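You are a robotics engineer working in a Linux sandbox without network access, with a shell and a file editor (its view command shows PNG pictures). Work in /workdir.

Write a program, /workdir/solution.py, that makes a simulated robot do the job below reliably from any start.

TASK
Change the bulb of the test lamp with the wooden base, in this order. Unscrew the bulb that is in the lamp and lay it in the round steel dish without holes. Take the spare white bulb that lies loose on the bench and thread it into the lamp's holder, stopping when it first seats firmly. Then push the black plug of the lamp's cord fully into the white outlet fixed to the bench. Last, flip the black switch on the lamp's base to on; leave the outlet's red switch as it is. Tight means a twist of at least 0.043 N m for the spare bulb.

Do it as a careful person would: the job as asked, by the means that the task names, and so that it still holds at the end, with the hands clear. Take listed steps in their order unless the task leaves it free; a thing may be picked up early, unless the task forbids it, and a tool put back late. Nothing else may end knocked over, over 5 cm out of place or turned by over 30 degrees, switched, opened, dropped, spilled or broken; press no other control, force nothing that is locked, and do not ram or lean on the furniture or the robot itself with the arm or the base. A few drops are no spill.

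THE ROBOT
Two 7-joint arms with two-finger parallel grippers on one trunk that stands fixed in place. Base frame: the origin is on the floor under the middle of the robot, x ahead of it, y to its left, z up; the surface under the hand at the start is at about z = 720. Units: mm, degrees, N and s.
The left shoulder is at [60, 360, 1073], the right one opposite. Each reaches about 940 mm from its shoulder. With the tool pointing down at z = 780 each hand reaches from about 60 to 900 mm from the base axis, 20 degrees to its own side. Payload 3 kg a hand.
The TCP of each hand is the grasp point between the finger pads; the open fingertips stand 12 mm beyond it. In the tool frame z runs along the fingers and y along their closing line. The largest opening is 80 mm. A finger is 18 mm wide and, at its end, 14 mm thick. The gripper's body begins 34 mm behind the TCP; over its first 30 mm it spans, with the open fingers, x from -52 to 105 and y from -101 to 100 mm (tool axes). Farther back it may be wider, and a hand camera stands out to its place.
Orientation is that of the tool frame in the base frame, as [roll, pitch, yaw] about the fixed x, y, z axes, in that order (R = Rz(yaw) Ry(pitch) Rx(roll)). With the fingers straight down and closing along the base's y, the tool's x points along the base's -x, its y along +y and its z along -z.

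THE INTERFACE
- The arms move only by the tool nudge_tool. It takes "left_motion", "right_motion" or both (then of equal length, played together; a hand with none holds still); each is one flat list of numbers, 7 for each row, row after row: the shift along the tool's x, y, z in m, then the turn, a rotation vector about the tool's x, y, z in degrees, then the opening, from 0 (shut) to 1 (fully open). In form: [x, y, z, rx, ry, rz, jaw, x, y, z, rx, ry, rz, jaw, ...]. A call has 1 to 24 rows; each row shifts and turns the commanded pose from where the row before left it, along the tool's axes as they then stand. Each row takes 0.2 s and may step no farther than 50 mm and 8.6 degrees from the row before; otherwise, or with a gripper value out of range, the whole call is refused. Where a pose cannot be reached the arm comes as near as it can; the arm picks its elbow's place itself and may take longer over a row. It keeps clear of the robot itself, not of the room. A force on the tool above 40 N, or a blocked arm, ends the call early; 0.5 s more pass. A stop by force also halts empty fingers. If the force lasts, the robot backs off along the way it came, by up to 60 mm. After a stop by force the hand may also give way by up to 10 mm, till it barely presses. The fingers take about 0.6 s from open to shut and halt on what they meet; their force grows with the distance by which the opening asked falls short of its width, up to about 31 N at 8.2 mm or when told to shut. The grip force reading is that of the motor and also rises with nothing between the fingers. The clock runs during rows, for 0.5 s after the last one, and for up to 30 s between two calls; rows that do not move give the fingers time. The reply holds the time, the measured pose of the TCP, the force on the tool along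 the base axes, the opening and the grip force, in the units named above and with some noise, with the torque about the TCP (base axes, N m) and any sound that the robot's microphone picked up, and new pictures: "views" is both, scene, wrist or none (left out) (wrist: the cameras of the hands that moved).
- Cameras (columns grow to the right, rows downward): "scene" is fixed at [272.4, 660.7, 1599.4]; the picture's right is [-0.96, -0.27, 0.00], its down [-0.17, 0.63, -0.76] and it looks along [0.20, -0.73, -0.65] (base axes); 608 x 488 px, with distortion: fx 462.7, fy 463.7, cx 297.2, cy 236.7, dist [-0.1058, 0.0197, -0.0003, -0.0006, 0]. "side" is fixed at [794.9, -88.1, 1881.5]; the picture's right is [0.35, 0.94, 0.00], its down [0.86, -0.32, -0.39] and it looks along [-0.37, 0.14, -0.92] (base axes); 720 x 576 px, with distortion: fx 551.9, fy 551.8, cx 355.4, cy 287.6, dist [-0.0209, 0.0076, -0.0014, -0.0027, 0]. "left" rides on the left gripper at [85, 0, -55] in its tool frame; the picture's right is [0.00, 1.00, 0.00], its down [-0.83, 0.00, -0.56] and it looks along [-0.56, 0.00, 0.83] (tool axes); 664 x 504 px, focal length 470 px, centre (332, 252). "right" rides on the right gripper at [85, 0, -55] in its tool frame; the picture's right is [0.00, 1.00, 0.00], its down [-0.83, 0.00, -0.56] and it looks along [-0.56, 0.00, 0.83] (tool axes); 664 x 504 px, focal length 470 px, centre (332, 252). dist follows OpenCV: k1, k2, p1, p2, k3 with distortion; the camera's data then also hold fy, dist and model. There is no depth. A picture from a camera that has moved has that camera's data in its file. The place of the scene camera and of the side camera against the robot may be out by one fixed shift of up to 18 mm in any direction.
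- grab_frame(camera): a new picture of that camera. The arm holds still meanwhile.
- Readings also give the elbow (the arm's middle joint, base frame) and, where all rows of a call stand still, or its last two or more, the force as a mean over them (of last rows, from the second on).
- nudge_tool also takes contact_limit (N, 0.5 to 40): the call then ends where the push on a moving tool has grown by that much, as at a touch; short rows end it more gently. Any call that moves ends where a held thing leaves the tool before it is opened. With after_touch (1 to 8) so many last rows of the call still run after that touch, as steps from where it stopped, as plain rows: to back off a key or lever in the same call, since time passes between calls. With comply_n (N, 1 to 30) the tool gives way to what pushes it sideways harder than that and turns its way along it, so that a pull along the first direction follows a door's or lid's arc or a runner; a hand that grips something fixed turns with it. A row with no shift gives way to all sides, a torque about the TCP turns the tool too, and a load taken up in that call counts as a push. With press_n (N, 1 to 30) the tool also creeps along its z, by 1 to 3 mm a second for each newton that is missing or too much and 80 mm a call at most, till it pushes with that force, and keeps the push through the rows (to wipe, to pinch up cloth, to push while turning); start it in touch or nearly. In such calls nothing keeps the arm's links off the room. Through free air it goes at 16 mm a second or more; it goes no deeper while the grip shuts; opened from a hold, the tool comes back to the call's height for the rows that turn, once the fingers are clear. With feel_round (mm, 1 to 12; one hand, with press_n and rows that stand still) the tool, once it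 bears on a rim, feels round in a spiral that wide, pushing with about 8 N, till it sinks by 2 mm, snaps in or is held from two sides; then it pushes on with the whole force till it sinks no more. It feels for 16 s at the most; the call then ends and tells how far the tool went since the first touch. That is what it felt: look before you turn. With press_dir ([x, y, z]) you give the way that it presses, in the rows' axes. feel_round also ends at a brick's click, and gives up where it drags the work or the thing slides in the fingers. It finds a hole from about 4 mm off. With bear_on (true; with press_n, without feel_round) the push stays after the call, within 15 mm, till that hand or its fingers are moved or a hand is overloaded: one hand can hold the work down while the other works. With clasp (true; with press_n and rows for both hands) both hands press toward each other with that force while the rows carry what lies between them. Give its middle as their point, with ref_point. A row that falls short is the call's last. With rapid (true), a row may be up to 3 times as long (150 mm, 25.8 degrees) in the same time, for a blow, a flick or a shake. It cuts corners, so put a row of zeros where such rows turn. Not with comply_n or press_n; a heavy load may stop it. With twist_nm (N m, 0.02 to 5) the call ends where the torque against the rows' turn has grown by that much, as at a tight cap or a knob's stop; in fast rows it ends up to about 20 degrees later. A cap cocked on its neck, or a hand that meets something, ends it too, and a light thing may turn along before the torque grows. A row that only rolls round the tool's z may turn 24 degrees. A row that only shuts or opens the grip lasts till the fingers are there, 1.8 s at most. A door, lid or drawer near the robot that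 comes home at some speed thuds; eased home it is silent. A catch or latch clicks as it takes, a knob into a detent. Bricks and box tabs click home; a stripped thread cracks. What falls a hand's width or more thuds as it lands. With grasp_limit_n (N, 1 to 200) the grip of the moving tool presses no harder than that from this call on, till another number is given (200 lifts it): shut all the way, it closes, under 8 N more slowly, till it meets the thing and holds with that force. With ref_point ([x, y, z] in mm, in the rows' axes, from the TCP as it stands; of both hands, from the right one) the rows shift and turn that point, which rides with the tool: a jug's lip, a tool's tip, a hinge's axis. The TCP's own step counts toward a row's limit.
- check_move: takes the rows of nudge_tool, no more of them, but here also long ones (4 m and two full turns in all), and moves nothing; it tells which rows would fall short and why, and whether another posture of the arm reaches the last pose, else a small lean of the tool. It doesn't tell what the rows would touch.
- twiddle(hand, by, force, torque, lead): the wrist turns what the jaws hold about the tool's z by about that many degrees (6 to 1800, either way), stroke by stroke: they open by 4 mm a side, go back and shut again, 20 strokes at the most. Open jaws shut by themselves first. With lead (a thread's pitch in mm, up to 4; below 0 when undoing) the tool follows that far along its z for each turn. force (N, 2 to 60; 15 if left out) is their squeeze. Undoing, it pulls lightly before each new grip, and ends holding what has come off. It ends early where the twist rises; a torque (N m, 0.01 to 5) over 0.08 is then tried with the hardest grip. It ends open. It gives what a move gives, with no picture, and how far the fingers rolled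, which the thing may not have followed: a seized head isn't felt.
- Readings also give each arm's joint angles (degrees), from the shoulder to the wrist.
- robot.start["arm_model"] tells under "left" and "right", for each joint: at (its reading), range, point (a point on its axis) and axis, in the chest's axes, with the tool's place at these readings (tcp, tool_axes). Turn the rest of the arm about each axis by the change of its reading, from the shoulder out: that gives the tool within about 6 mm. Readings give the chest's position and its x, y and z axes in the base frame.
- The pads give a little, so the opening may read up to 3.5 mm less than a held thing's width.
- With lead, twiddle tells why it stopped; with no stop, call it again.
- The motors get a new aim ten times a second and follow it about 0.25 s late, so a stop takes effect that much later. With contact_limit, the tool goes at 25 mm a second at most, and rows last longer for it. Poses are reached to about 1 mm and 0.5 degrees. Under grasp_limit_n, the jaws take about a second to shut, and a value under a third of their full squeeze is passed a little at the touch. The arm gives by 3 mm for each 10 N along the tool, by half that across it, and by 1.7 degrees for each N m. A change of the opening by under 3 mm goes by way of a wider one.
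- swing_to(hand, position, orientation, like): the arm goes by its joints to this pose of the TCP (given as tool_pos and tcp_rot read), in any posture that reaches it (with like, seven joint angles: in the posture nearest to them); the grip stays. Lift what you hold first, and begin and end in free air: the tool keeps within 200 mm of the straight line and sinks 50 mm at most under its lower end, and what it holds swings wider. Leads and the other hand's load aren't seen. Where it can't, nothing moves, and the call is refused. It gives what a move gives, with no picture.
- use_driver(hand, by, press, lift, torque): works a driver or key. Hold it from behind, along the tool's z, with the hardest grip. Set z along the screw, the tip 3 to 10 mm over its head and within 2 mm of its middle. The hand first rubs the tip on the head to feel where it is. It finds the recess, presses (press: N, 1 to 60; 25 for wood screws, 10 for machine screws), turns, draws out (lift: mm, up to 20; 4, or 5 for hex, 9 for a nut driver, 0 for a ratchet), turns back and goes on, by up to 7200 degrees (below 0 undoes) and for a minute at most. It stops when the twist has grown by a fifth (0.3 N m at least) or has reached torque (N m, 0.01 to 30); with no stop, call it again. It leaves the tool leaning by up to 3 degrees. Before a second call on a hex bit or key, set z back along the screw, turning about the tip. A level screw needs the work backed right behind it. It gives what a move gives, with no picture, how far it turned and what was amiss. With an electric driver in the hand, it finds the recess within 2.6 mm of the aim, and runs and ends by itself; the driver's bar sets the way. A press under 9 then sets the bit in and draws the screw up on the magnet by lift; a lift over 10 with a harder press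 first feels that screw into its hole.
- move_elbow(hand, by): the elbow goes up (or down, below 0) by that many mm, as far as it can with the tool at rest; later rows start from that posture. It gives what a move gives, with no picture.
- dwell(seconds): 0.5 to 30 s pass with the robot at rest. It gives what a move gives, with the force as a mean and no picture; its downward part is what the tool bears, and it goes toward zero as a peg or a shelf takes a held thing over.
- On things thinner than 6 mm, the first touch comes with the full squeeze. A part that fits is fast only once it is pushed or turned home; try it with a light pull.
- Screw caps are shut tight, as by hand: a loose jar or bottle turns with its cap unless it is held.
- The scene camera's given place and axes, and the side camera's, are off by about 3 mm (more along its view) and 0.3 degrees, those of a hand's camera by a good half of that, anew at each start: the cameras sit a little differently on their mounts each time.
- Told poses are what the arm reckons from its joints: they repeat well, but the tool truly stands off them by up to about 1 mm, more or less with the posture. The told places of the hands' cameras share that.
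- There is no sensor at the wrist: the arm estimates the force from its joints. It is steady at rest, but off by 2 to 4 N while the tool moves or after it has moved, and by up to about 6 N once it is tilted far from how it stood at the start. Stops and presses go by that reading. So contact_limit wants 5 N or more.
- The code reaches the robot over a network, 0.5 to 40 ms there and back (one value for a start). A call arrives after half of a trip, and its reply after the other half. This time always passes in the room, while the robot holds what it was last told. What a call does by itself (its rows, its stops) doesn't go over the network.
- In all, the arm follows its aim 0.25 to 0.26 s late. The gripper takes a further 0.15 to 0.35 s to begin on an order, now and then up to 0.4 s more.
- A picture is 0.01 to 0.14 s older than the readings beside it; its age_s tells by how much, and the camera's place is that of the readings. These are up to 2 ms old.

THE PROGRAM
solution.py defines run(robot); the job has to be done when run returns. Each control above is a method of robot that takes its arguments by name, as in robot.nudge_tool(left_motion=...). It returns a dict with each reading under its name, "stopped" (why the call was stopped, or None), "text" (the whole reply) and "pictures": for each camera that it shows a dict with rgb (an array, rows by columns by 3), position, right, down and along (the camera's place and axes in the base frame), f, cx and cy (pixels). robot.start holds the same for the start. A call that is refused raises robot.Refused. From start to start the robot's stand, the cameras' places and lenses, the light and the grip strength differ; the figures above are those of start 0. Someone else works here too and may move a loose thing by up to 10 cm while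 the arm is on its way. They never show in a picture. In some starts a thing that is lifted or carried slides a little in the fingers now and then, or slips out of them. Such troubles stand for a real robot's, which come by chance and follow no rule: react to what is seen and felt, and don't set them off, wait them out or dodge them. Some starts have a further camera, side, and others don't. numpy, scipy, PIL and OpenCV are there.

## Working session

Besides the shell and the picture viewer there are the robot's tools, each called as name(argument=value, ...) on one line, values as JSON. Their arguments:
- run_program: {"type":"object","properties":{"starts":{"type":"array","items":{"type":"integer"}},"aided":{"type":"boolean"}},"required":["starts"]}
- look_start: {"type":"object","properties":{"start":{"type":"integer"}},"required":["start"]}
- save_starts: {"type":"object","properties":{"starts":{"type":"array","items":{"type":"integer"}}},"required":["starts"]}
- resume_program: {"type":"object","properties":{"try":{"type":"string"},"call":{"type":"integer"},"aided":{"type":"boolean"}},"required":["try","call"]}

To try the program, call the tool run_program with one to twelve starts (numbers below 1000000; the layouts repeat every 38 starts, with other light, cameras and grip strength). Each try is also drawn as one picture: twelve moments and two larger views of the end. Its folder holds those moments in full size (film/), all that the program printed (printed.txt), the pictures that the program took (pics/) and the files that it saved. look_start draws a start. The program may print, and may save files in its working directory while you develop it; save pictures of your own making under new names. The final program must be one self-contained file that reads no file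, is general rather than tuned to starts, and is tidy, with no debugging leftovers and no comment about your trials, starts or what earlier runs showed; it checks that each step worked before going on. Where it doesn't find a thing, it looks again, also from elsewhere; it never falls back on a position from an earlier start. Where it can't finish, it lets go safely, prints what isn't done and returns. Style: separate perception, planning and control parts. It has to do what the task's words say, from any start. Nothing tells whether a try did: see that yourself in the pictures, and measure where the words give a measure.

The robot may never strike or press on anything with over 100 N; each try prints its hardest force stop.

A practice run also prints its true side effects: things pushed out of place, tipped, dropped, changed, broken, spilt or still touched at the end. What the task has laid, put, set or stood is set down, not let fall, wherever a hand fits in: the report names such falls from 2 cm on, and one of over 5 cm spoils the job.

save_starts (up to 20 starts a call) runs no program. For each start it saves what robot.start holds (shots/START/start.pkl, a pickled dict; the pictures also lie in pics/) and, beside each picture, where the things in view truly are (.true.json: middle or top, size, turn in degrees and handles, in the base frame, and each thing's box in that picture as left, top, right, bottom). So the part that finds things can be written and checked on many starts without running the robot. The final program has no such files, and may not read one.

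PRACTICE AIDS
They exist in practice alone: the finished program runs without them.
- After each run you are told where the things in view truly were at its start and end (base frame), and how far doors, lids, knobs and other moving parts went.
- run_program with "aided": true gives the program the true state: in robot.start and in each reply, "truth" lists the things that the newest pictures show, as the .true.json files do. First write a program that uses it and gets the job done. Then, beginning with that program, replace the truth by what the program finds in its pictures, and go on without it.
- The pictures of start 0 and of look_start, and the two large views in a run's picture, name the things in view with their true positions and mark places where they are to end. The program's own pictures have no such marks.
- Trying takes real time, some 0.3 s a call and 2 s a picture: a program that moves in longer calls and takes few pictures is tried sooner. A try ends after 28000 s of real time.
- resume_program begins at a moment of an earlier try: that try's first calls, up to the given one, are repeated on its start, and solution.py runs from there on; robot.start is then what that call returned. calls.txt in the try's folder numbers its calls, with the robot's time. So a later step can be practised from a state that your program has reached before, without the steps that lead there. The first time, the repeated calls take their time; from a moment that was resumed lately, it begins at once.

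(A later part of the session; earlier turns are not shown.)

```bash
cd /workdir/dev && cat build.sh && cat p0_head.py p1_shapes.py p2_core.py
```

```text
#!/bin/bash
# build.sh final | dev [extra files]
cd /workdir/dev
cat p0_head.py p1_shapes.py p2_core.py p3_find.py p4_plan.py p5_control.py p6_job.py > ../solution.py
if [ "$1" = dev ]; then shift; cat wrap.py "$@" >> ../solution.py; fi
cd .. && python3 -c "import solution" && wc -l solution.py; rm -rf __pycache__
"""Change the test lamp's bulb, plug the lamp in and switch it on.

The right hand does the work and looks with its own camera. The file has five parts: geometry, the shapes of the
things, perception (finding those shapes in pictures), planning (poses that keep clear and can be reached), control
(moving the arm), and last the job that ties them together. Units are mm, degrees and N.
"""
from dataclasses import dataclass

import cv2
import numpy as np
from scipy.spatial.transform import Rotation

BENCH_Z = 720.0


# ----------------------------------------------------------------------------------------------------------------------
# Geometry
# ----------------------------------------------------------------------------------------------------------------------

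UP = np.array([0.0, 0.0, 1.0])


def turn(axis, degrees):
    return Rotation.from_euler(axis, degrees, degrees=True).as_matrix()


def turn_between(a, b):
    """The smallest rotation that takes the direction a to the direction b."""
    return Rotation.align_vectors([b], [a])[0].as_matrix()


def wrap(degrees):
    return (degrees + 180.0) % 360.0 - 180.0


def flat_distance(a, b):
    return float(np.hypot(a[0] - b[0], a[1] - b[1]))


class Pose:
    """A frame, given by its origin p and its axes (the columns of R)."""

    def __init__(self, p=(0, 0, 0), R=None):
        self.p = np.array(p, float)
        self.R = np.eye(3) if R is None else np.array(R, float)

    def __matmul__(self, other):
        return Pose(self.p + self.R @ other.p, self.R @ other.R)

    def __call__(self, points):
        return np.asarray(points, float) @ self.R.T + self.p

    def inverse(self):
        return Pose(-self.R.T @ self.p, self.R.T)

    def shifted(self, shift):
        return Pose(self.p + shift, self.R)

    def raised(self, height):
        return self.shifted(height * UP)

    def at_height(self, z):
        return self.raised(z - self.p[2])

    @property
    def heading(self):
        return float(np.degrees(np.arctan2(self.R[1, 0], self.R[0, 0])))

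    @property
    def tilt(self):
        return float(np.degrees(np.arccos(np.clip(self.R[2, 2], -1, 1))))


def lathe(profile, centre=(0, 0), sides=48):
    """Vertices of a solid of revolution about z, from (radius, z) pairs."""
    angles = np.linspace(0, 2 * np.pi, sides, endpoint=False)
    return np.array([(centre[0] + r * np.cos(a), centre[1] + r * np.sin(a), z) for r, z in profile for a in angles])


def grid(xs, ys, zs):
    return np.array([(x, y, z) for x in xs for y in ys for z in zs], float)


def rounded_box(xs, ys, zs, radius):
    """Vertices of a box between the given limits, with its edges rounded."""
    corners = grid(*[(low + radius, high - radius) for low, high in (xs, ys, zs)])
    ball = lathe([(radius * np.cos(a), radius * np.sin(a)) for a in np.linspace(-np.pi / 2, np.pi / 2, 7)], sides=12)
    return (corners[:, None] + ball).reshape(-1, 3)


# ----------------------------------------------------------------------------------------------------------------------
# Shapes
# ----------------------------------------------------------------------------------------------------------------------

@dataclass
class Part:
    """A convex piece of one tone. A shape is a list of parts, in which the later ones cover the earlier ones."""
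    tone: str
    vertices: np.ndarray
    shaded_below: float = -np.inf


# Lamp: origin on the bench under the holder's axis, the switch towards -x.
HOLDER_RIM = 62.0
LAMP = [
    Part("yellow", rounded_box((-60, 50), (-50, 50), (0, 24), 3), shaded_below=18),
    Part("white", lathe([(28, 24.2), (28, 31)])),
    Part("white", rounded_box((-57, -29), (-14, 14), (24, 31), 2)),
    Part("black", Pose((-43, 0, 32), turn("y", -12))(rounded_box((-10.8, 10.8), (-6.8, 6.8), (-0.2, 6.3), 1.5))),
    Part("white", lathe([(20, 31), (20, HOLDER_RIM - 1), (19, HOLDER_RIM)])),
    Part("hollow", lathe([(14.6, HOLDER_RIM)])),
]

# Bulb: origin in the middle of the globe, the foot towards -z.
BULB_FOOT = np.array([0.0, 0.0, -69.5])
THREAD_PITCH = 3.6
SEATED_HEIGHT, LOOSE_HEIGHT = 112.0, 117.4  # of the globe over the lamp's origin, at the two ends of the thread
LYING_TILT = 76.0
BULB = [
    Part("steel", lathe([(12.9, -63), (12.9, -48)])),
    Part("white", lathe([(13.17, -47.85), (15.92, -32.65)])),
    Part("white", lathe([(15.92, -32.65), (27, -14.15), (30, 0), (27, 14), (16.25, 25.8), (0, 30)])),
]

# Plug: origin between the roots of the pins, which point along x; z is square to the flat sides.
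PIN_TIPS = np.array([17.0, 0.0, 0.0])
PINS = [Part("yellow", Pose((0, y, 0), turn("y", 90))(lathe([(1.85, 0), (1.85, 15.6), (0.95, 17)], sides=24)))
        for y in (-9.5, 9.5)]
PLUG_BODY = [
    Part("black", grid((-36.3, -28), (-8.7, 8.7), (-7.5, 7.5))),
    Part("black", np.vstack([grid((-21.5, -0.3), (-13.6, 13.6), (-7.5, 7.5)), grid([-28], (-8.7, 8.7), (-7.5, 7.5))])),
]
PLUG_SCREW = [Part("white", lathe([(2.35, 6.8)], (-14, 0), sides=24))]

# Outlet: origin on the bench under the middle between the holes, the red switch towards -y.
OUTLET_FACE = 36.0
OUTLET = [
    Part("white", rounded_box((-26, 26), (-70, 26), (0, OUTLET_FACE), 3.1)),
    Part("red", Pose((0, -51.9, 37), turn("y", 12))(rounded_box((-10.7, 10.7), (-6.8, 6.8), (-0.7, 5.8), 1.5))),
    *[Part("hollow", lathe([(2.35, OUTLET_FACE)], (0, side * 9.5), sides=24)) for side in (-1, 1)],
    *[Part("hollow", grid((-3.4, 3.4), (side * 5.9, side * 7.4), [OUTLET_FACE])) for side in (-1, 1)],
]

# Dish: origin on the bench under its middle.
DISH_FLOOR, DISH_RIM, DISH_RADIUS = 14.0, 42.0, 75.0
DISH = [Part("white", lathe([(DISH_RADIUS, DISH_RIM)]))]


def plugged_in(outlet, facing):
    """The pose of a plug that is fully in the outlet, with its z towards the outlet's -x (0) or +x (180)."""
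    return outlet @ Pose((0, 0, OUTLET_FACE), turn("z", facing + 180) @ turn("y", 90))


def spots(radii, z, sides=10):
    return lathe([(r, z) for r in radii], sides=sides)


@dataclass
class Kind:
    """How a thing looks as it rests on a level surface, for finding it without a guess.

    The patches name a colour and points of the thing that show it; the first patch is a single point.
    """
    parts: list
    rest: Pose
    patches: list
    is_round: bool = False


LAMP_KIND = Kind(LAMP[:5], Pose(), [
    ("black", [(-43, 0, 37)]),
    ("black", grid((-48, -38), (-3, 3), [37])),
    ("pale", grid((-52, -43, -34), (-11, 11), [31])),
    ("yellow", grid((-50, -25, 0, 20, 40), (-41, -33, 33, 41), [24])),
    ("not yellow", grid((-50, -25, 0, 20, 40), (-64, 64), [24])),
])
OUTLET_KIND = Kind(OUTLET, Pose(), [
    ("red", [(0, -52, 42)]),
    ("red", grid((-6, 6), (-55, -49), [42])),
    ("white", grid((-19, 19), (-62, -40, -15, 0, 18), [OUTLET_FACE])),
    ("not white", grid((-15, 15), (-90, 46), [OUTLET_FACE])),
])
DISH_KIND = Kind(DISH, Pose(), [
    ("pale", [(0, 0, DISH_RIM)]),
    ("smooth", spots((15, 30), DISH_FLOOR)),
    ("pale", spots((15, 30), DISH_FLOOR)),
    ("grey", spots((62, 71), DISH_RIM, 16)),
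    ("not grey", spots((79, 85), DISH_RIM, 16)),
], is_round=True)
STANDING_BULB = Kind(BULB[1:], Pose(-BULB_FOOT), [
    ("white", [(0, 0, 0)]),
    ("white", spots((14, 26), 0)),
    ("not white", spots([38], 0, 16)),
], is_round=True)
LYING_BULB = Kind(BULB[1:], Pose((0, 0, 28.5), turn("y", LYING_TILT)), [
    ("white", [(0, 0, 0)]),
    ("white", grid([0], (-25, 0, 25), (-8, 8))),
    ("white", grid([0], (-9, 9), (-36, -43))),
    ("not white", [(0, -36, 0), (0, 36, 0), (0, -26, 26), (0, 26, 26), (0, 0, 37), (0, -24, -40), (0, 24, -40)]),
])
PLUG_KIND = Kind(PINS + PLUG_BODY, Pose((0, 0, 7.5)), [
    ("black", [(-22, 0, 7)]),
    ("black", np.vstack([grid((-4, -11, -18), (-9, 9), [7]), grid([-32], (-4, 4), [7])])),
    ("not black", np.vstack([grid((-5, -20, -33), (-21, 21), [7]), grid([7], (-10, 0, 10), [7])])),
    ("near yellow", grid((5, 9, 13), (-9.5, 9.5), [0])),
])


@dataclass
class Thing:
    kind: Kind
    pose: Pose


# ----------------------------------------------------------------------------------------------------------------------
# Perception
# ----------------------------------------------------------------------------------------------------------------------

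# For each tone, the mix of red, green and blue that falls most when passing out of a part of that tone.
EDGE_MIX = {
    "white": (0.0, 0.3, 0.7),
    "hollow": (0.0, -0.3, -0.7),
    "black": (-1.0, -0.3, 0.0),
    "yellow": (0.0, 2.0, -2.0),
    "steel": (-1.3, 0.0, 1.3),
    "red": (1.0, -1.0, 0.0),
}
LEAST_EDGE = 0.012


class View:
    """A white-balanced picture, with the poses of the camera and of the tool when it was taken."""

    def __init__(self, image, camera, focal, centre, tool, gap):
        self.image, self.camera, self.focal, self.centre, self.tool = image, camera, focal, centre, tool
        self._mixes = {}
        self.blind = np.zeros(image.shape[:2], np.uint8)
        for side in (-1, 1):
            finger = grid((-13, 13), (side * (gap / 2 + 2), side * (gap / 2 + 22)), (-30, 15))
            self.blind |= self.cover(self.outline(tool(finger))[0], 0)

    def project(self, points):
        local = self.camera.inverse()(points)
        return local[..., :2] / np.maximum(local[..., 2:], 1.0) * self.focal + self.centre

    def at_height(self, pixels, z):
        """Where the lines of sight through these pixels cross the level z."""
        rays = np.c_[(pixels - self.centre) / self.focal, np.ones(len(pixels))] @ self.camera.R.T
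        return self.camera.p + rays * (z - self.camera.p[2]) / np.minimum(rays[:, 2:], -1e-3)

    def lookup(self, layer, pixels, outside):
        """The values of a picture-sized layer at these pixels."""
        cols, rows = np.moveaxis(np.rint(pixels).astype(int), -1, 0)
        inside = (cols >= 3) & (cols < layer.shape[1] - 3) & (rows >= 3) & (rows < layer.shape[0] - 3)
        return np.where(inside, layer[rows * inside, cols * inside], outside)

    def outline(self, vertices):
        """Points along the outline of a convex solid: their pixels, outward normals and places in space."""
        pixels = self.project(vertices)
        ring = cv2.convexHull(pixels.astype(np.float32), returnPoints=False).ravel()
        ring = np.append(ring, ring[0])
        sides = np.diff(pixels[ring], axis=0)
        lengths = np.linalg.norm(sides, axis=1) + 1e-9
        way = np.r_[0, np.cumsum(lengths)]
        stations = np.linspace(0, way[-1], int(np.clip(way[-1] / 2.5, 8, 300)), endpoint=False)
        places = np.stack([np.interp(stations, way, vertices[ring, k]) for k in range(3)], axis=1)
        along = (sides / lengths[:, None])[np.searchsorted(way, stations, "right") - 1]
        return self.project(places), np.c_[along[:, 1], -along[:, 0]], places

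    def cover(self, outline, margin):
        """A mask of what lies inside an outline or within so many pixels of it."""
        mask = np.zeros(self.image.shape[:2], np.uint8)
        polygon = np.rint(np.clip(outline, -5000, 5000)).astype(np.int32)
        cv2.fillPoly(mask, [polygon], 1)
        return cv2.polylines(mask, [polygon], True, 1, 2 * margin + 1)

    def edges(self, tone, pixels, normals, reach):
        """How far along each normal the edge of a part of that tone lies, and how strong it is."""
        if tone not in self._mixes:
            self._mixes[tone] = cv2.GaussianBlur(self.image @ np.float32(EDGE_MIX[tone]), (0, 0), 0.8)
        steps = np.arange(-reach - 1, reach + 1.1, 0.5)
        spots = (pixels[:, None] + normals[:, None] * steps[:, None]).astype(np.float32)
        profile = cv2.remap(self._mixes[tone], spots, None, cv2.INTER_LINEAR, borderMode=cv2.BORDER_REPLICATE)
        fall = profile[:, :-2] - profile[:, 2:]
        before, middle, after = fall[:, :-2], fall[:, 1:-1], fall[:, 2:]
        steps = steps[2:-2]
        peaks = middle * ((middle >= before) & (middle > after))
        best = np.argmax(peaks * np.exp(-0.7 * (steps / reach) ** 2), axis=1)
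        before, peak, after = (values[np.arange(len(best)), best] for values in (before, peaks, after))
        fine = 0.25 * (after - before) / np.maximum(2 * peak - before - after, 1e-6)
        return steps[best] + np.clip(fine, -0.25, 0.25), peak


def visible_outlines(view, parts, pose, in_front):
    """For each part, the stretch of its outline that nothing hides and that stands out from what is behind it."""
    outlines = [view.outline(pose(part.vertices)) for part in parts]
    covers = [view.cover(outline[0], 2) for outline in outlines]
    blind = view.blind
    for vertices in in_front:
        blind = blind | view.cover(view.outline(vertices)[0], 4)
    for i, (part, (pixels, normals, places)) in enumerate(zip(parts, outlines)):
        hidden = view.lookup(blind, pixels, 1)
        for j, other in enumerate(parts):
            if j > i or (j < i and other.tone == part.tone):
                hidden = hidden | view.lookup(covers[j], pixels, 1)
        shown = (hidden == 0) & (pose.inverse()(places)[:, 2] > part.shaded_below)
        if shown.any():
            yield part, pixels[shown], normals[shown], places[shown]


def fit(views, parts, guess, play, reach=10, in_front=(), axes=np.eye(3)):
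    """Move a shape until its outlines lie on the edges in the pictures.

    play tells how far the guess may be off: shifts along, then turns about the three axes. Returns the pose and
    the share of the outline that found its edge.
    """
    pose, support = guess, 0.0
    scaled = np.kron(np.eye(2), axes) / np.r_[play[:3], np.radians(play[3:])]
    stiffness = scaled @ scaled.T
    for width in [w for w in (30, 20, 14, 10, 7, 5, 4, 3) if w <= reach] + [2, 2, 2]:
        slopes, offsets, strengths = [], [], []
        for view in views:
            for part, pixels, normals, places in visible_outlines(view, parts, pose, in_front):
                offset, strength = view.edges(part.tone, pixels, normals, width)
                local = view.camera.inverse()(places)
                slope = np.c_[normals, -(normals * local[:, :2]).sum(axis=1) / local[:, 2]]
                slope = (slope * view.focal / local[:, 2:]) @ view.camera.R.T
                slopes.append(np.c_[slope, np.cross(places - pose.p, slope)])
                offsets.append(offset)
                strengths.append(strength)
        if sum(map(len, offsets)) < 20:
            return guess, 0.0
        slopes, offsets, strengths = map(np.concatenate, (slopes, offsets, strengths))
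        trust = np.clip(strengths / LEAST_EDGE - 0.7, 0, 3) / 3
        gone = np.r_[pose.p - guess.p, Rotation.from_matrix(pose.R @ guess.R.T).as_rotvec()]
        step = np.zeros(6)
        for scale in np.geomspace(width / 2, width / 4, 4):
            weighted = slopes.T * trust / (1 + ((offsets - slopes @ step) / scale) ** 2)
            step = np.linalg.solve(weighted @ slopes + stiffness, weighted @ offsets - stiffness @ gone)
        pose = Pose(pose.p + step[:3], Rotation.from_rotvec(step[3:]).as_matrix() @ pose.R)
        support = float(np.mean((np.abs(offsets - slopes @ step) < 1.3) & (strengths > LEAST_EDGE)))
    return pose, support
```

```bash
cd /workdir/dev && cat p3_find.py
```

```text
def ramp(values, low, high):
    return np.clip((values - low) / (high - low), 0, 1)


def colour_layers(view):
    """For each colour name, how well each pixel fits it, from 0 to 1."""
    image = cv2.GaussianBlur(view.image, (0, 0), 1.0) + 0.01
    red, green, blue = cv2.split(image)
    light = image.mean(axis=2)
    light /= np.median(light)
    grey = ramp(1 - image.min(axis=2) / image.max(axis=2), 0.28, 0.15)
    hue = (green - blue) / np.maximum(red - blue, 0.02)
    grain = cv2.blur(np.abs(light - cv2.blur(light, (7, 7))), (7, 7)) / light
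    layers = {
        "grey": grey,
        "pale": grey * ramp(light, 0.85, 1.15),
        "white": grey * ramp(light, 1.1, 1.5),
        "black": grey * ramp(light, 0.95, 0.7),
        "yellow": ramp((green - blue) / red, 0.18, 0.24) * ramp(hue, 0.42, 0.48),
        "red": ramp((red - green) / red, 0.42, 0.55),
        "smooth": ramp(grain, 0.04, 0.015),
    }
    layers["near yellow"] = cv2.dilate(layers["yellow"], np.ones((5, 5), np.uint8))
    layers.update({"not " + name: 1 - layer for name, layer in list(layers.items())})
    return layers


def resting_play(kind):
    return 6, 6, 1, 0.1, 0.1, 0.01 if kind.is_round else 10


def search(view, kind, level=BENCH_Z, in_front=()):
    """What may be things of a kind resting on that level in the picture, as pairs of quality and thing."""
    layers = colour_layers(view)
    colour, anchor = kind.patches[0]
    anchor = kind.rest(anchor[0])
    stride = max(2, round(2.5 * view.focal / (view.camera.p[2] - level)))
    seeds = np.argwhere(((layers[colour] > 0.5) & (view.blind == 0))[::stride, ::stride])[:, ::-1] * stride
    places = view.at_height(seeds, level + anchor[2])
    candidates = []
    for heading in [0] if kind.is_round else range(0, 360, 10):
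        R = turn("z", heading)
        origins, scores = places - R @ anchor, np.ones(len(places))
        for colour, points in kind.patches[1:]:
            pixels = view.project(origins[:, None] + kind.rest(points) @ R.T)
            scores = scores * view.lookup(layers[colour], pixels, 0.3).mean(axis=1)
            origins, scores = origins[scores > 0.2], scores[scores > 0.2]
        candidates += [(scores[i], Pose(origins[i], R) @ kind.rest) for i in np.argsort(-scores)[:600]]
    candidates.sort(key=lambda candidate: -candidate[0])
    found = []
    for _ in range(5):
        if not candidates:
            break
        score, guess = candidates[0]
        candidates = [c for c in candidates if flat_distance(c[1].p, guess.p) > 35]
        pose, support = fit([view], kind.parts, guess, resting_play(kind), 3 * stride, in_front)
        found.append((support * np.sqrt(score), Thing(kind, pose)))
    return found


def recognise(view, name, known, in_front=()):
    """Search the picture for the thing of that name. The bulbs look alike, so the known things are ruled out."""
    if name.endswith("bulb"):
        hits = [hit for kind in (STANDING_BULB, LYING_BULB) for hit in search(view, kind)]
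        for other, height, room in (("lamp", SEATED_HEIGHT, 25), ("outlet", OUTLET_FACE, 30), ("dish", DISH_RIM, 65),
                                    ("spare bulb", 0, 35)):
            if other != name and other in known:
                place = known[other].pose.p + height * UP
                hits = [(quality, thing) for quality, thing in hits
                        if flat_distance(view.at_height(view.project([thing.pose.p]), place[2])[0], place) > room]
    elif name == "plug":
        hits = [hit for level in (0, 18, OUTLET_FACE) for hit in search(view, PLUG_KIND, BENCH_Z + level)]
    else:
        hits = search(view, {"lamp": LAMP_KIND, "outlet": OUTLET_KIND, "dish": DISH_KIND}[name], in_front=in_front)
    quality, thing = max(hits, key=lambda hit: hit[0], default=(0, None))
    return thing if quality > 0.5 else None


def follow(view, thing, in_front=()):
    """The thing as the picture shows it, if it is still about where it was; else None."""
    for reach in (7, 20):
        pose, support = fit([view], thing.kind.parts, thing.pose, resting_play(thing.kind), reach, in_front)
        if support > 0.75:
            return Thing(thing.kind, pose)
    return None


def solids(parts, pose):
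    return [pose(part.vertices) for part in parts]


def follow_lamp(view, lamp, bulb=None, turned=0.0):
    """The lamp's pose, seen past a bulb (by default one in its holder), if it has turned by up to that much."""
    in_front = solids(BULB, bulb or lamp.raised(LOOSE_HEIGHT))
    for angle in np.linspace(0, turned, 1 + int(abs(turned) // 6)):
        for reach in (7, 20):
            guess = lamp @ Pose(R=turn("z", angle))
            pose, support = fit([view], LAMP, guess, (5, 5, 5, 0.03, 0.03, 10), reach, in_front)
            if support > 0.8:
                return pose
    return None


def bulb_in_holder(view, lamp):
    """The pose of a bulb that stands in the lamp's holder, or None."""
    pose, support = fit([view], BULB[2:], Pose(lamp.p).raised(SEATED_HEIGHT + 3), (1, 1, 5, 0.3, 0.3, 0.01), 20)
    in_place = flat_distance(pose.p, lamp.p) < 8 and -3 < pose.p[2] - lamp.p[2] - SEATED_HEIGHT < 12
    return pose if support > 0.55 and in_place else None


def bulb_in_dish(view, dish):
    """The bulb that lies in the dish, or None."""
    for heading in (0, 180, 45, -45, 90, -90, 135, -135):
        for along, aside in ((18, 0), (15, 15), (15, -15), (30, 0)):
            guess = Pose(dish.p, turn("z", heading)) @ Pose((along, aside, DISH_FLOOR)) @ LYING_BULB.rest
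            pose, support = fit([view], LYING_BULB.parts, guess, (10, 10, 2, 1, 1, 20), 30)
            if support > 0.6 and flat_distance(pose.p, dish.p) < DISH_RADIUS - 25:
                return Thing(LYING_BULB, pose)
    return None


def held_bulb(view, grip):
    """The pose of the bulb in the fingers, from the pose in the tool that it last had; or None."""
    for reach, swing in ((7, 0), (30, 0), (30, 12), (30, -12)):
        guess = view.tool @ Pose(R=turn("y", swing)) @ grip
        pose, support = fit([view], BULB[1:], guess, (5, 5, 5, 8, 8, 0.01), reach, axes=guess.R)
        if support > 0.75:
            return pose
    return None


def held_plug(view, grip):
    """The pose of the plug in the fingers, from the pose in the tool that it last had; or None."""
    for slide, swing in ((0, 0), (5, 0), (-5, 0), (10, 0), (0, 20), (0, -20), (6, 20), (6, -20)):
        guess = view.tool @ Pose(R=turn("y", swing)) @ grip @ Pose((slide, 0, 0))
        rough, _ = fit([view], PINS + PLUG_BODY + PLUG_SCREW, guess, (5, 2, 5, 0.3, 8, 2), 20, axes=guess.R)
        roots = [rough(grid((-8, -0.5), (-14, 14), (-7, 7)))]
        pose, support = fit([view], PINS + PLUG_SCREW, rough, (3, 3, 3, 0.3, 5, 1), 3, roots, rough.R)
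        if support > 0.75:
            return pose
    return None


def plug_gap(view, outlet):
    """How far a plug that stands in the outlet is from its face; None if there is no such plug."""
    facing = 0 if outlet.inverse()(view.camera.p)[0] < 0 else 180
    home = plugged_in(outlet, facing)
    pose, support = fit([view], PLUG_BODY + PLUG_SCREW, home, (0.05, 1, 5, 1, 0.1, 0.1), 20)
    return pose.p[2] - home.p[2] if support > 0.45 else None


def globe_brightness(view, lamp):
    """How bright the darker parts of the lamp's bulb are, from 0 to 1."""
    pixels = view.project(lamp(grid((-12, 0, 12), (-12, 0, 12), SEATED_HEIGHT + np.array([-12, 0, 12]))))
    return float(np.percentile(view.lookup(view.image.mean(axis=2), pixels, 0), 20))


def bare_spots(view):
    """Places where the picture shows a hand's width of empty bench."""
    layers = colour_layers(view)
    taken = np.maximum.reduce([layers["grey"], layers["yellow"], layers["red"], view.blind])
    places = grid(np.arange(250, 800, 20), np.arange(-500, 400, 20), [BENCH_Z])
    around = view.project(places[:, None] + spots((8, 16, 24, 32, 40), 0, 24))
    return places[(view.lookup(taken, around, 1) > 0.5).sum(axis=1) < 2]


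class Eye:
    """The camera on an arm's hand."""

    def __init__(self, robot, arm):
        self.robot, self.arm = robot, arm
        self.mount = arm.pose.inverse() @ self._told_pose(robot.start["pictures"][arm.side])
        self.offset = np.zeros(3)
        self.white = None

    @staticmethod
    def _told_pose(picture):
        axes = np.array([picture["right"], picture["down"], picture["along"]]).T
        return Pose(picture["position"], Rotation.from_matrix(axes).as_matrix())

    @staticmethod
    def _white_point(rgb):
        colours = cv2.blur(rgb, (5, 5)).reshape(-1, 3)
        paleness = colours.min(axis=1)
        low, high = np.percentile(paleness, [95, 99])
        white = np.median(colours[(paleness >= low) & (paleness <= high)], axis=0)
        return np.float32(255 * white / white.mean())

    def look(self):
        picture = self.robot.grab_frame(camera=self.arm.side)["pictures"][self.arm.side]
        rgb, told = np.float32(picture["rgb"]), self._told_pose(picture)
        if self.white is None:
            self.white = self._white_point(rgb)
        centre = np.array([picture["cx"], picture["cy"]]) - 0.5
        return View(rgb / self.white, told @ Pose(self.offset), picture["f"], centre, told @ self.mount.inverse(),
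                    self.arm.gap)

    def calibrate(self, views, places):
        """Work out how the camera sits on its mount, from where one point of the bench seems to be from several sides."""
        system = np.vstack([np.c_[np.eye(3)[:, :2], -view.camera.R] for view in views])
        seen = np.concatenate([place - BENCH_Z * UP for place in places])
        solution = np.linalg.lstsq(system, seen, rcond=None)[0]
        agrees = np.abs(system @ solution - seen).max() < 1.5
        if agrees:
            self.offset = self.offset + solution[2:]
        return agrees
```

```bash
cd /workdir/dev && cat p4_plan.py p5_control.py
```

```text
# ----------------------------------------------------------------------------------------------------------------------
# Planning
# ----------------------------------------------------------------------------------------------------------------------

def hand(place, yaw=0.0, pitch=0.0):
    """A tool pose. At yaw 0 the camera is on the robot's side; a pitch above 0 lifts the camera's side."""
    return Pose(place, turn("z", yaw) @ turn("y", 180 + pitch))


def wrist_yaw(pose):
    """The yaw of a tool pose, within the one full turn that the wrist has."""
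    return (pose.heading + 180 + 110) % 360 - 110


def waypoints(start, goal, step, angle):
    """Poses along the straight way to the goal, turning the way round that the wrist allows."""
    yaws = wrist_yaw(start), wrist_yaw(goal)
    leaning = turn("z", -yaws[0]) @ start.R
    lean = Rotation.from_matrix(leaning.T @ turn("z", -yaws[1]) @ goal.R).as_rotvec()
    swing = np.hypot(yaws[1] - yaws[0], np.degrees(np.linalg.norm(lean)))
    count = int(max(np.linalg.norm(goal.p - start.p) / step, swing / angle)) + 1
    return [Pose(start.p + (goal.p - start.p) * t,
                 turn("z", np.interp(t, (0, 1), yaws)) @ leaning @ Rotation.from_rotvec(lean * t).as_matrix())
            for t in np.linspace(0, 1, count + 1)[1:]]


OUT_OF_THE_WAY = hand((380, 420, 1300))
OVERLOOKS = [hand((x, y, BENCH_Z + z), 0, pitch) for x, y, z, pitch in (
    (510, -100, 510, 30), (510, 120, 480, 25), (540, -320, 500, 20), (640, -100, 450, 10), (420, -200, 330, 30),
    (420, 50, 330, 30), (620, 50, 300, 15), (620, -250, 300, 15))]
STROKE_YAWS = (-35.0, 175.0)
HAND_BODY = np.vstack([
    grid((-22, 0, 22), np.linspace(-100, 100, 21), [-36]),
    grid((-32, 32), np.linspace(-102, 102, 21), (-60, -80, -100)),
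    grid((-52, -40), (-15, 0, 15), (-44, -62, -80)),
    *[grid([x], (-15, 0, 15), [z]) for x, z in ((45, -63), (62, -63), (78, -63), (100, -47), (113, -63), (90, -80))],
    lathe([(48, z) for z in range(-110, -230, -20)], sides=20),
])


def hand_points(gap):
    """Points on the outside of the hand, in the tool's frame."""
    across = gap / 2 + np.array([0, 7, 14])
    return np.vstack([HAND_BODY, grid((-9, 0, 9), np.r_[across, -across], (12, 0, -12, -24))])


class Relief:
    """A height map of things on the bench, grown by a margin."""
    CELL, CORNER, SIZE = 2.0, np.array([0.0, -800.0]), (800, 600)

    def __init__(self, things, margin):
        self.heights = np.full(self.SIZE, BENCH_Z, np.float32)
        pieces = [piece for thing in things for piece in solids(thing.kind.parts, thing.pose)]
        for piece in sorted(pieces, key=lambda piece: piece[:, 2].max()):
            footprint, top = cv2.convexHull(self._cells(piece)), float(piece[:, 2].max() + margin)
            cv2.fillConvexPoly(self.heights, footprint, top)
            cv2.polylines(self.heights, [footprint], True, top, int(2 * margin / self.CELL) + 1)

    def _cells(self, points):
        return np.rint((points[:, :2] - self.CORNER) / self.CELL).astype(np.int32)

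    def is_clear(self, poses, points):
        places = np.vstack([pose(points) for pose in poses])
        cols, rows = np.clip(self._cells(places), 0, np.array(self.SIZE[::-1]) - 1).T
        return bool(np.all(places[:, 2] > self.heights[rows, cols]))

    def route(self, start, goal, points):
        """The corners of a way to the goal: straight if that is clear, else up, across and down."""
        if self.is_clear(waypoints(start, goal, 10, 5), points):
            return [goal]
        z = max(start.p[2], goal.p[2])
        while not self.is_clear(waypoints(start.at_height(z), goal.at_height(z), 10, 5), points):
            z += 10
        return [start.at_height(z), goal.at_height(z), goal]


def backed_off(pose, distance):
    return pose @ Pose((0, 0, -distance))


def viewpoints(target, distance, mount):
    """Tool poses from which the camera has the target in the middle of its picture."""
    for pitch in (25, 10, 0, -15):
        R = hand(target, 0, pitch).R
        yield Pose(target - R @ mount((0, 0, distance)), R)


def slanted_bulb_grips(bulb):
    """Grips on the globe at a slant to the bulb's axis, from which it can be both stood and laid."""
    if bulb.tilt < 45:
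        angles = [(yaw, pitch) for pitch in (-45, 45) for yaw in (0, 30, -30, 60, -60, 90)]
    else:
        angles = [(bulb.heading + yaw, pitch) for yaw, pitch in ((0, 30), (180, -25), (0, 15), (180, -15), (0, 45))]
    return [backed_off(hand(bulb.p, yaw, pitch), 3) for yaw, pitch in angles]


def bulb_set_downs(grip, place, tilt):
    """Tool poses that put a bulb, held at a slant, over a place on a level surface with its axis at that tilt."""
    upright_pitch = np.degrees(np.arctan2(grip.R[0, 2], -grip.R[2, 2]))
    side = -np.sign(upright_pitch)
    height = max(-BULB_FOOT[2] * np.cos(np.radians(tilt)), LYING_BULB.rest.p[2])
    for yaw in (0, 30, -30, 60, 90, 120, 150, 180):
        globe = place + turn("z", yaw) @ (side * 18 * np.sin(np.radians(tilt)), 0, height)
        R = hand(globe, yaw, upright_pitch + side * tilt).R
        yield Pose(globe - R @ grip.p, R)


def plug_grip(plug, pitch, reverse=False):
    """A grip across the straight sides of a lying plug; with a pitch, the fingers point towards the pins."""
    place = plug((-16.5, 0, 0))
    level = place[2] - PLUG_KIND.rest.p[2]
    place[2] = (level if level > BENCH_Z + 5 else BENCH_Z) + 16.5
    return hand(place, plug.heading + (0 if reverse else 180), pitch)


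def switch_presses(lamp):
    """Tool poses that put one open fingertip on the raised end of the lamp's rocker."""
    for side, skew in ((1, 0), (-1, 0), (1, 20), (-1, -20)):
        R = hand(lamp.p, lamp.heading + skew, -40).R
        yield Pose(lamp((-37, 0, 38)) - R @ (9, side * 47, 12), R)


# ----------------------------------------------------------------------------------------------------------------------
# Control
# ----------------------------------------------------------------------------------------------------------------------

class Trouble(Exception):
    """A step did not work."""


class Arm:
    FULL_GAP = 80.0
    STILL = np.zeros(6)

    def __init__(self, robot, side):
        self.robot, self.side, self.reading = robot, side, robot.start
        self.opening = 1.0
        self.held_width = None

    @property
    def pose(self):
        return Pose(self.reading[self.side + "_tool_pos"], turn("xyz", self.reading[self.side + "_tcp_rot"]))

    @property
    def gap(self):
        return self.reading[self.side + "_finger_gap"]

    @property
    def holds(self):
        return self.held_width is not None and self.gap > 0.75 * self.held_width

    def heard(self, sound):
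        return any(line.startswith("heard") and sound in line for line in self.reading["text"].splitlines())

    def _rows(self, goals, step, angle):
        poses = [self.pose]
        for goal in goals:
            poses += waypoints(poses[-1], goal, step, angle)
        steps = [a.inverse() @ b for a, b in zip(poses, poses[1:])]
        return [np.r_[s.p / 1000, Rotation.from_matrix(s.R).as_rotvec(degrees=True)] for s in steps]

    def _motion(self, rows):
        return {self.side + "_motion": [float(value) for row in rows for value in (*row, self.opening)]}

    def _play(self, rows, **options):
        """Run the rows, and tell whether all of them ran."""
        for first in range(0, len(rows), 24):
            self.reading = self.robot.nudge_tool(**self._motion(rows[first:first + 24]), **options)
            if self.held_width is not None and not self.holds:
                raise Trouble("what the hand held has slipped out")
            if self.reading["stopped"]:
                return False
        return True

    def reaches(self, goals):
        reply = self.robot.check_move(**self._motion(self._rows(goals, 400, 60)))
        return "fall short" not in reply["text"]

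    def move(self, *goals, step=35):
        if not self._play(self._rows(goals, step, 7.5)):
            self.wait()
            raise Trouble("the arm was stopped on its way")

    def wait(self):
        self._play([self.STILL] * 3)

    def touch(self, goal, force):
        """Move gently towards the goal, and tell whether the force stopped it."""
        return not self._play(self._rows([goal], 2, 4), contact_limit=force)

    def lean(self, goal, force):
        """Like touch, but a stop counts only once it has come twice at the same place."""
        last = None
        while self.touch(goal, force):
            if last is not None and np.linalg.norm(goal.p - last) - np.linalg.norm(goal.p - self.pose.p) < 1.0:
                return True
            last = self.pose.p
        return False

    def ease_to(self, goal):
        if self.lean(goal, 8) and np.linalg.norm(goal.p - self.pose.p) > 3:
            raise Trouble("something is in the hand's way")

    def roll(self, angles, rate, feed=0.0, **options):
        """Turn about the tool's z by each angle in turn, advancing by feed for each full turn."""
        rows = []
        for angle in angles:
            count = int(abs(angle) / rate) + 1
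            rows += [np.array([0, 0, feed * angle / 360 / 1000, 0, 0, angle]) / count] * count
        settle = [self.STILL] * 3 if "press_n" in options else []
        if not self._play(settle + rows, **options):
            raise Trouble("the hand was stopped while turning")

    def press_down(self, force):
        self._play([self.STILL] * 10, press_n=force, press_dir=[float(v) for v in -self.pose.R[2]])

    def close(self, force, width):
        """Shut the fingers on a thing of about that width."""
        self.opening = 0.0
        self._play([self.STILL], grasp_limit_n=force)
        if abs(self.gap - width) > 4:
            self.wait()
        if abs(self.gap - width) > 4:
            raise Trouble(f"the fingers shut to {self.gap:.0f} mm on a thing {width:.0f} mm wide")
        self.held_width = self.gap

    def open(self, gap=FULL_GAP):
        self.opening, self.held_width = min(gap / self.FULL_GAP, 1.0), None
        for _ in range(3):
            if abs(self.gap - self.opening * self.FULL_GAP) > 2:
                self._play([self.STILL])
```

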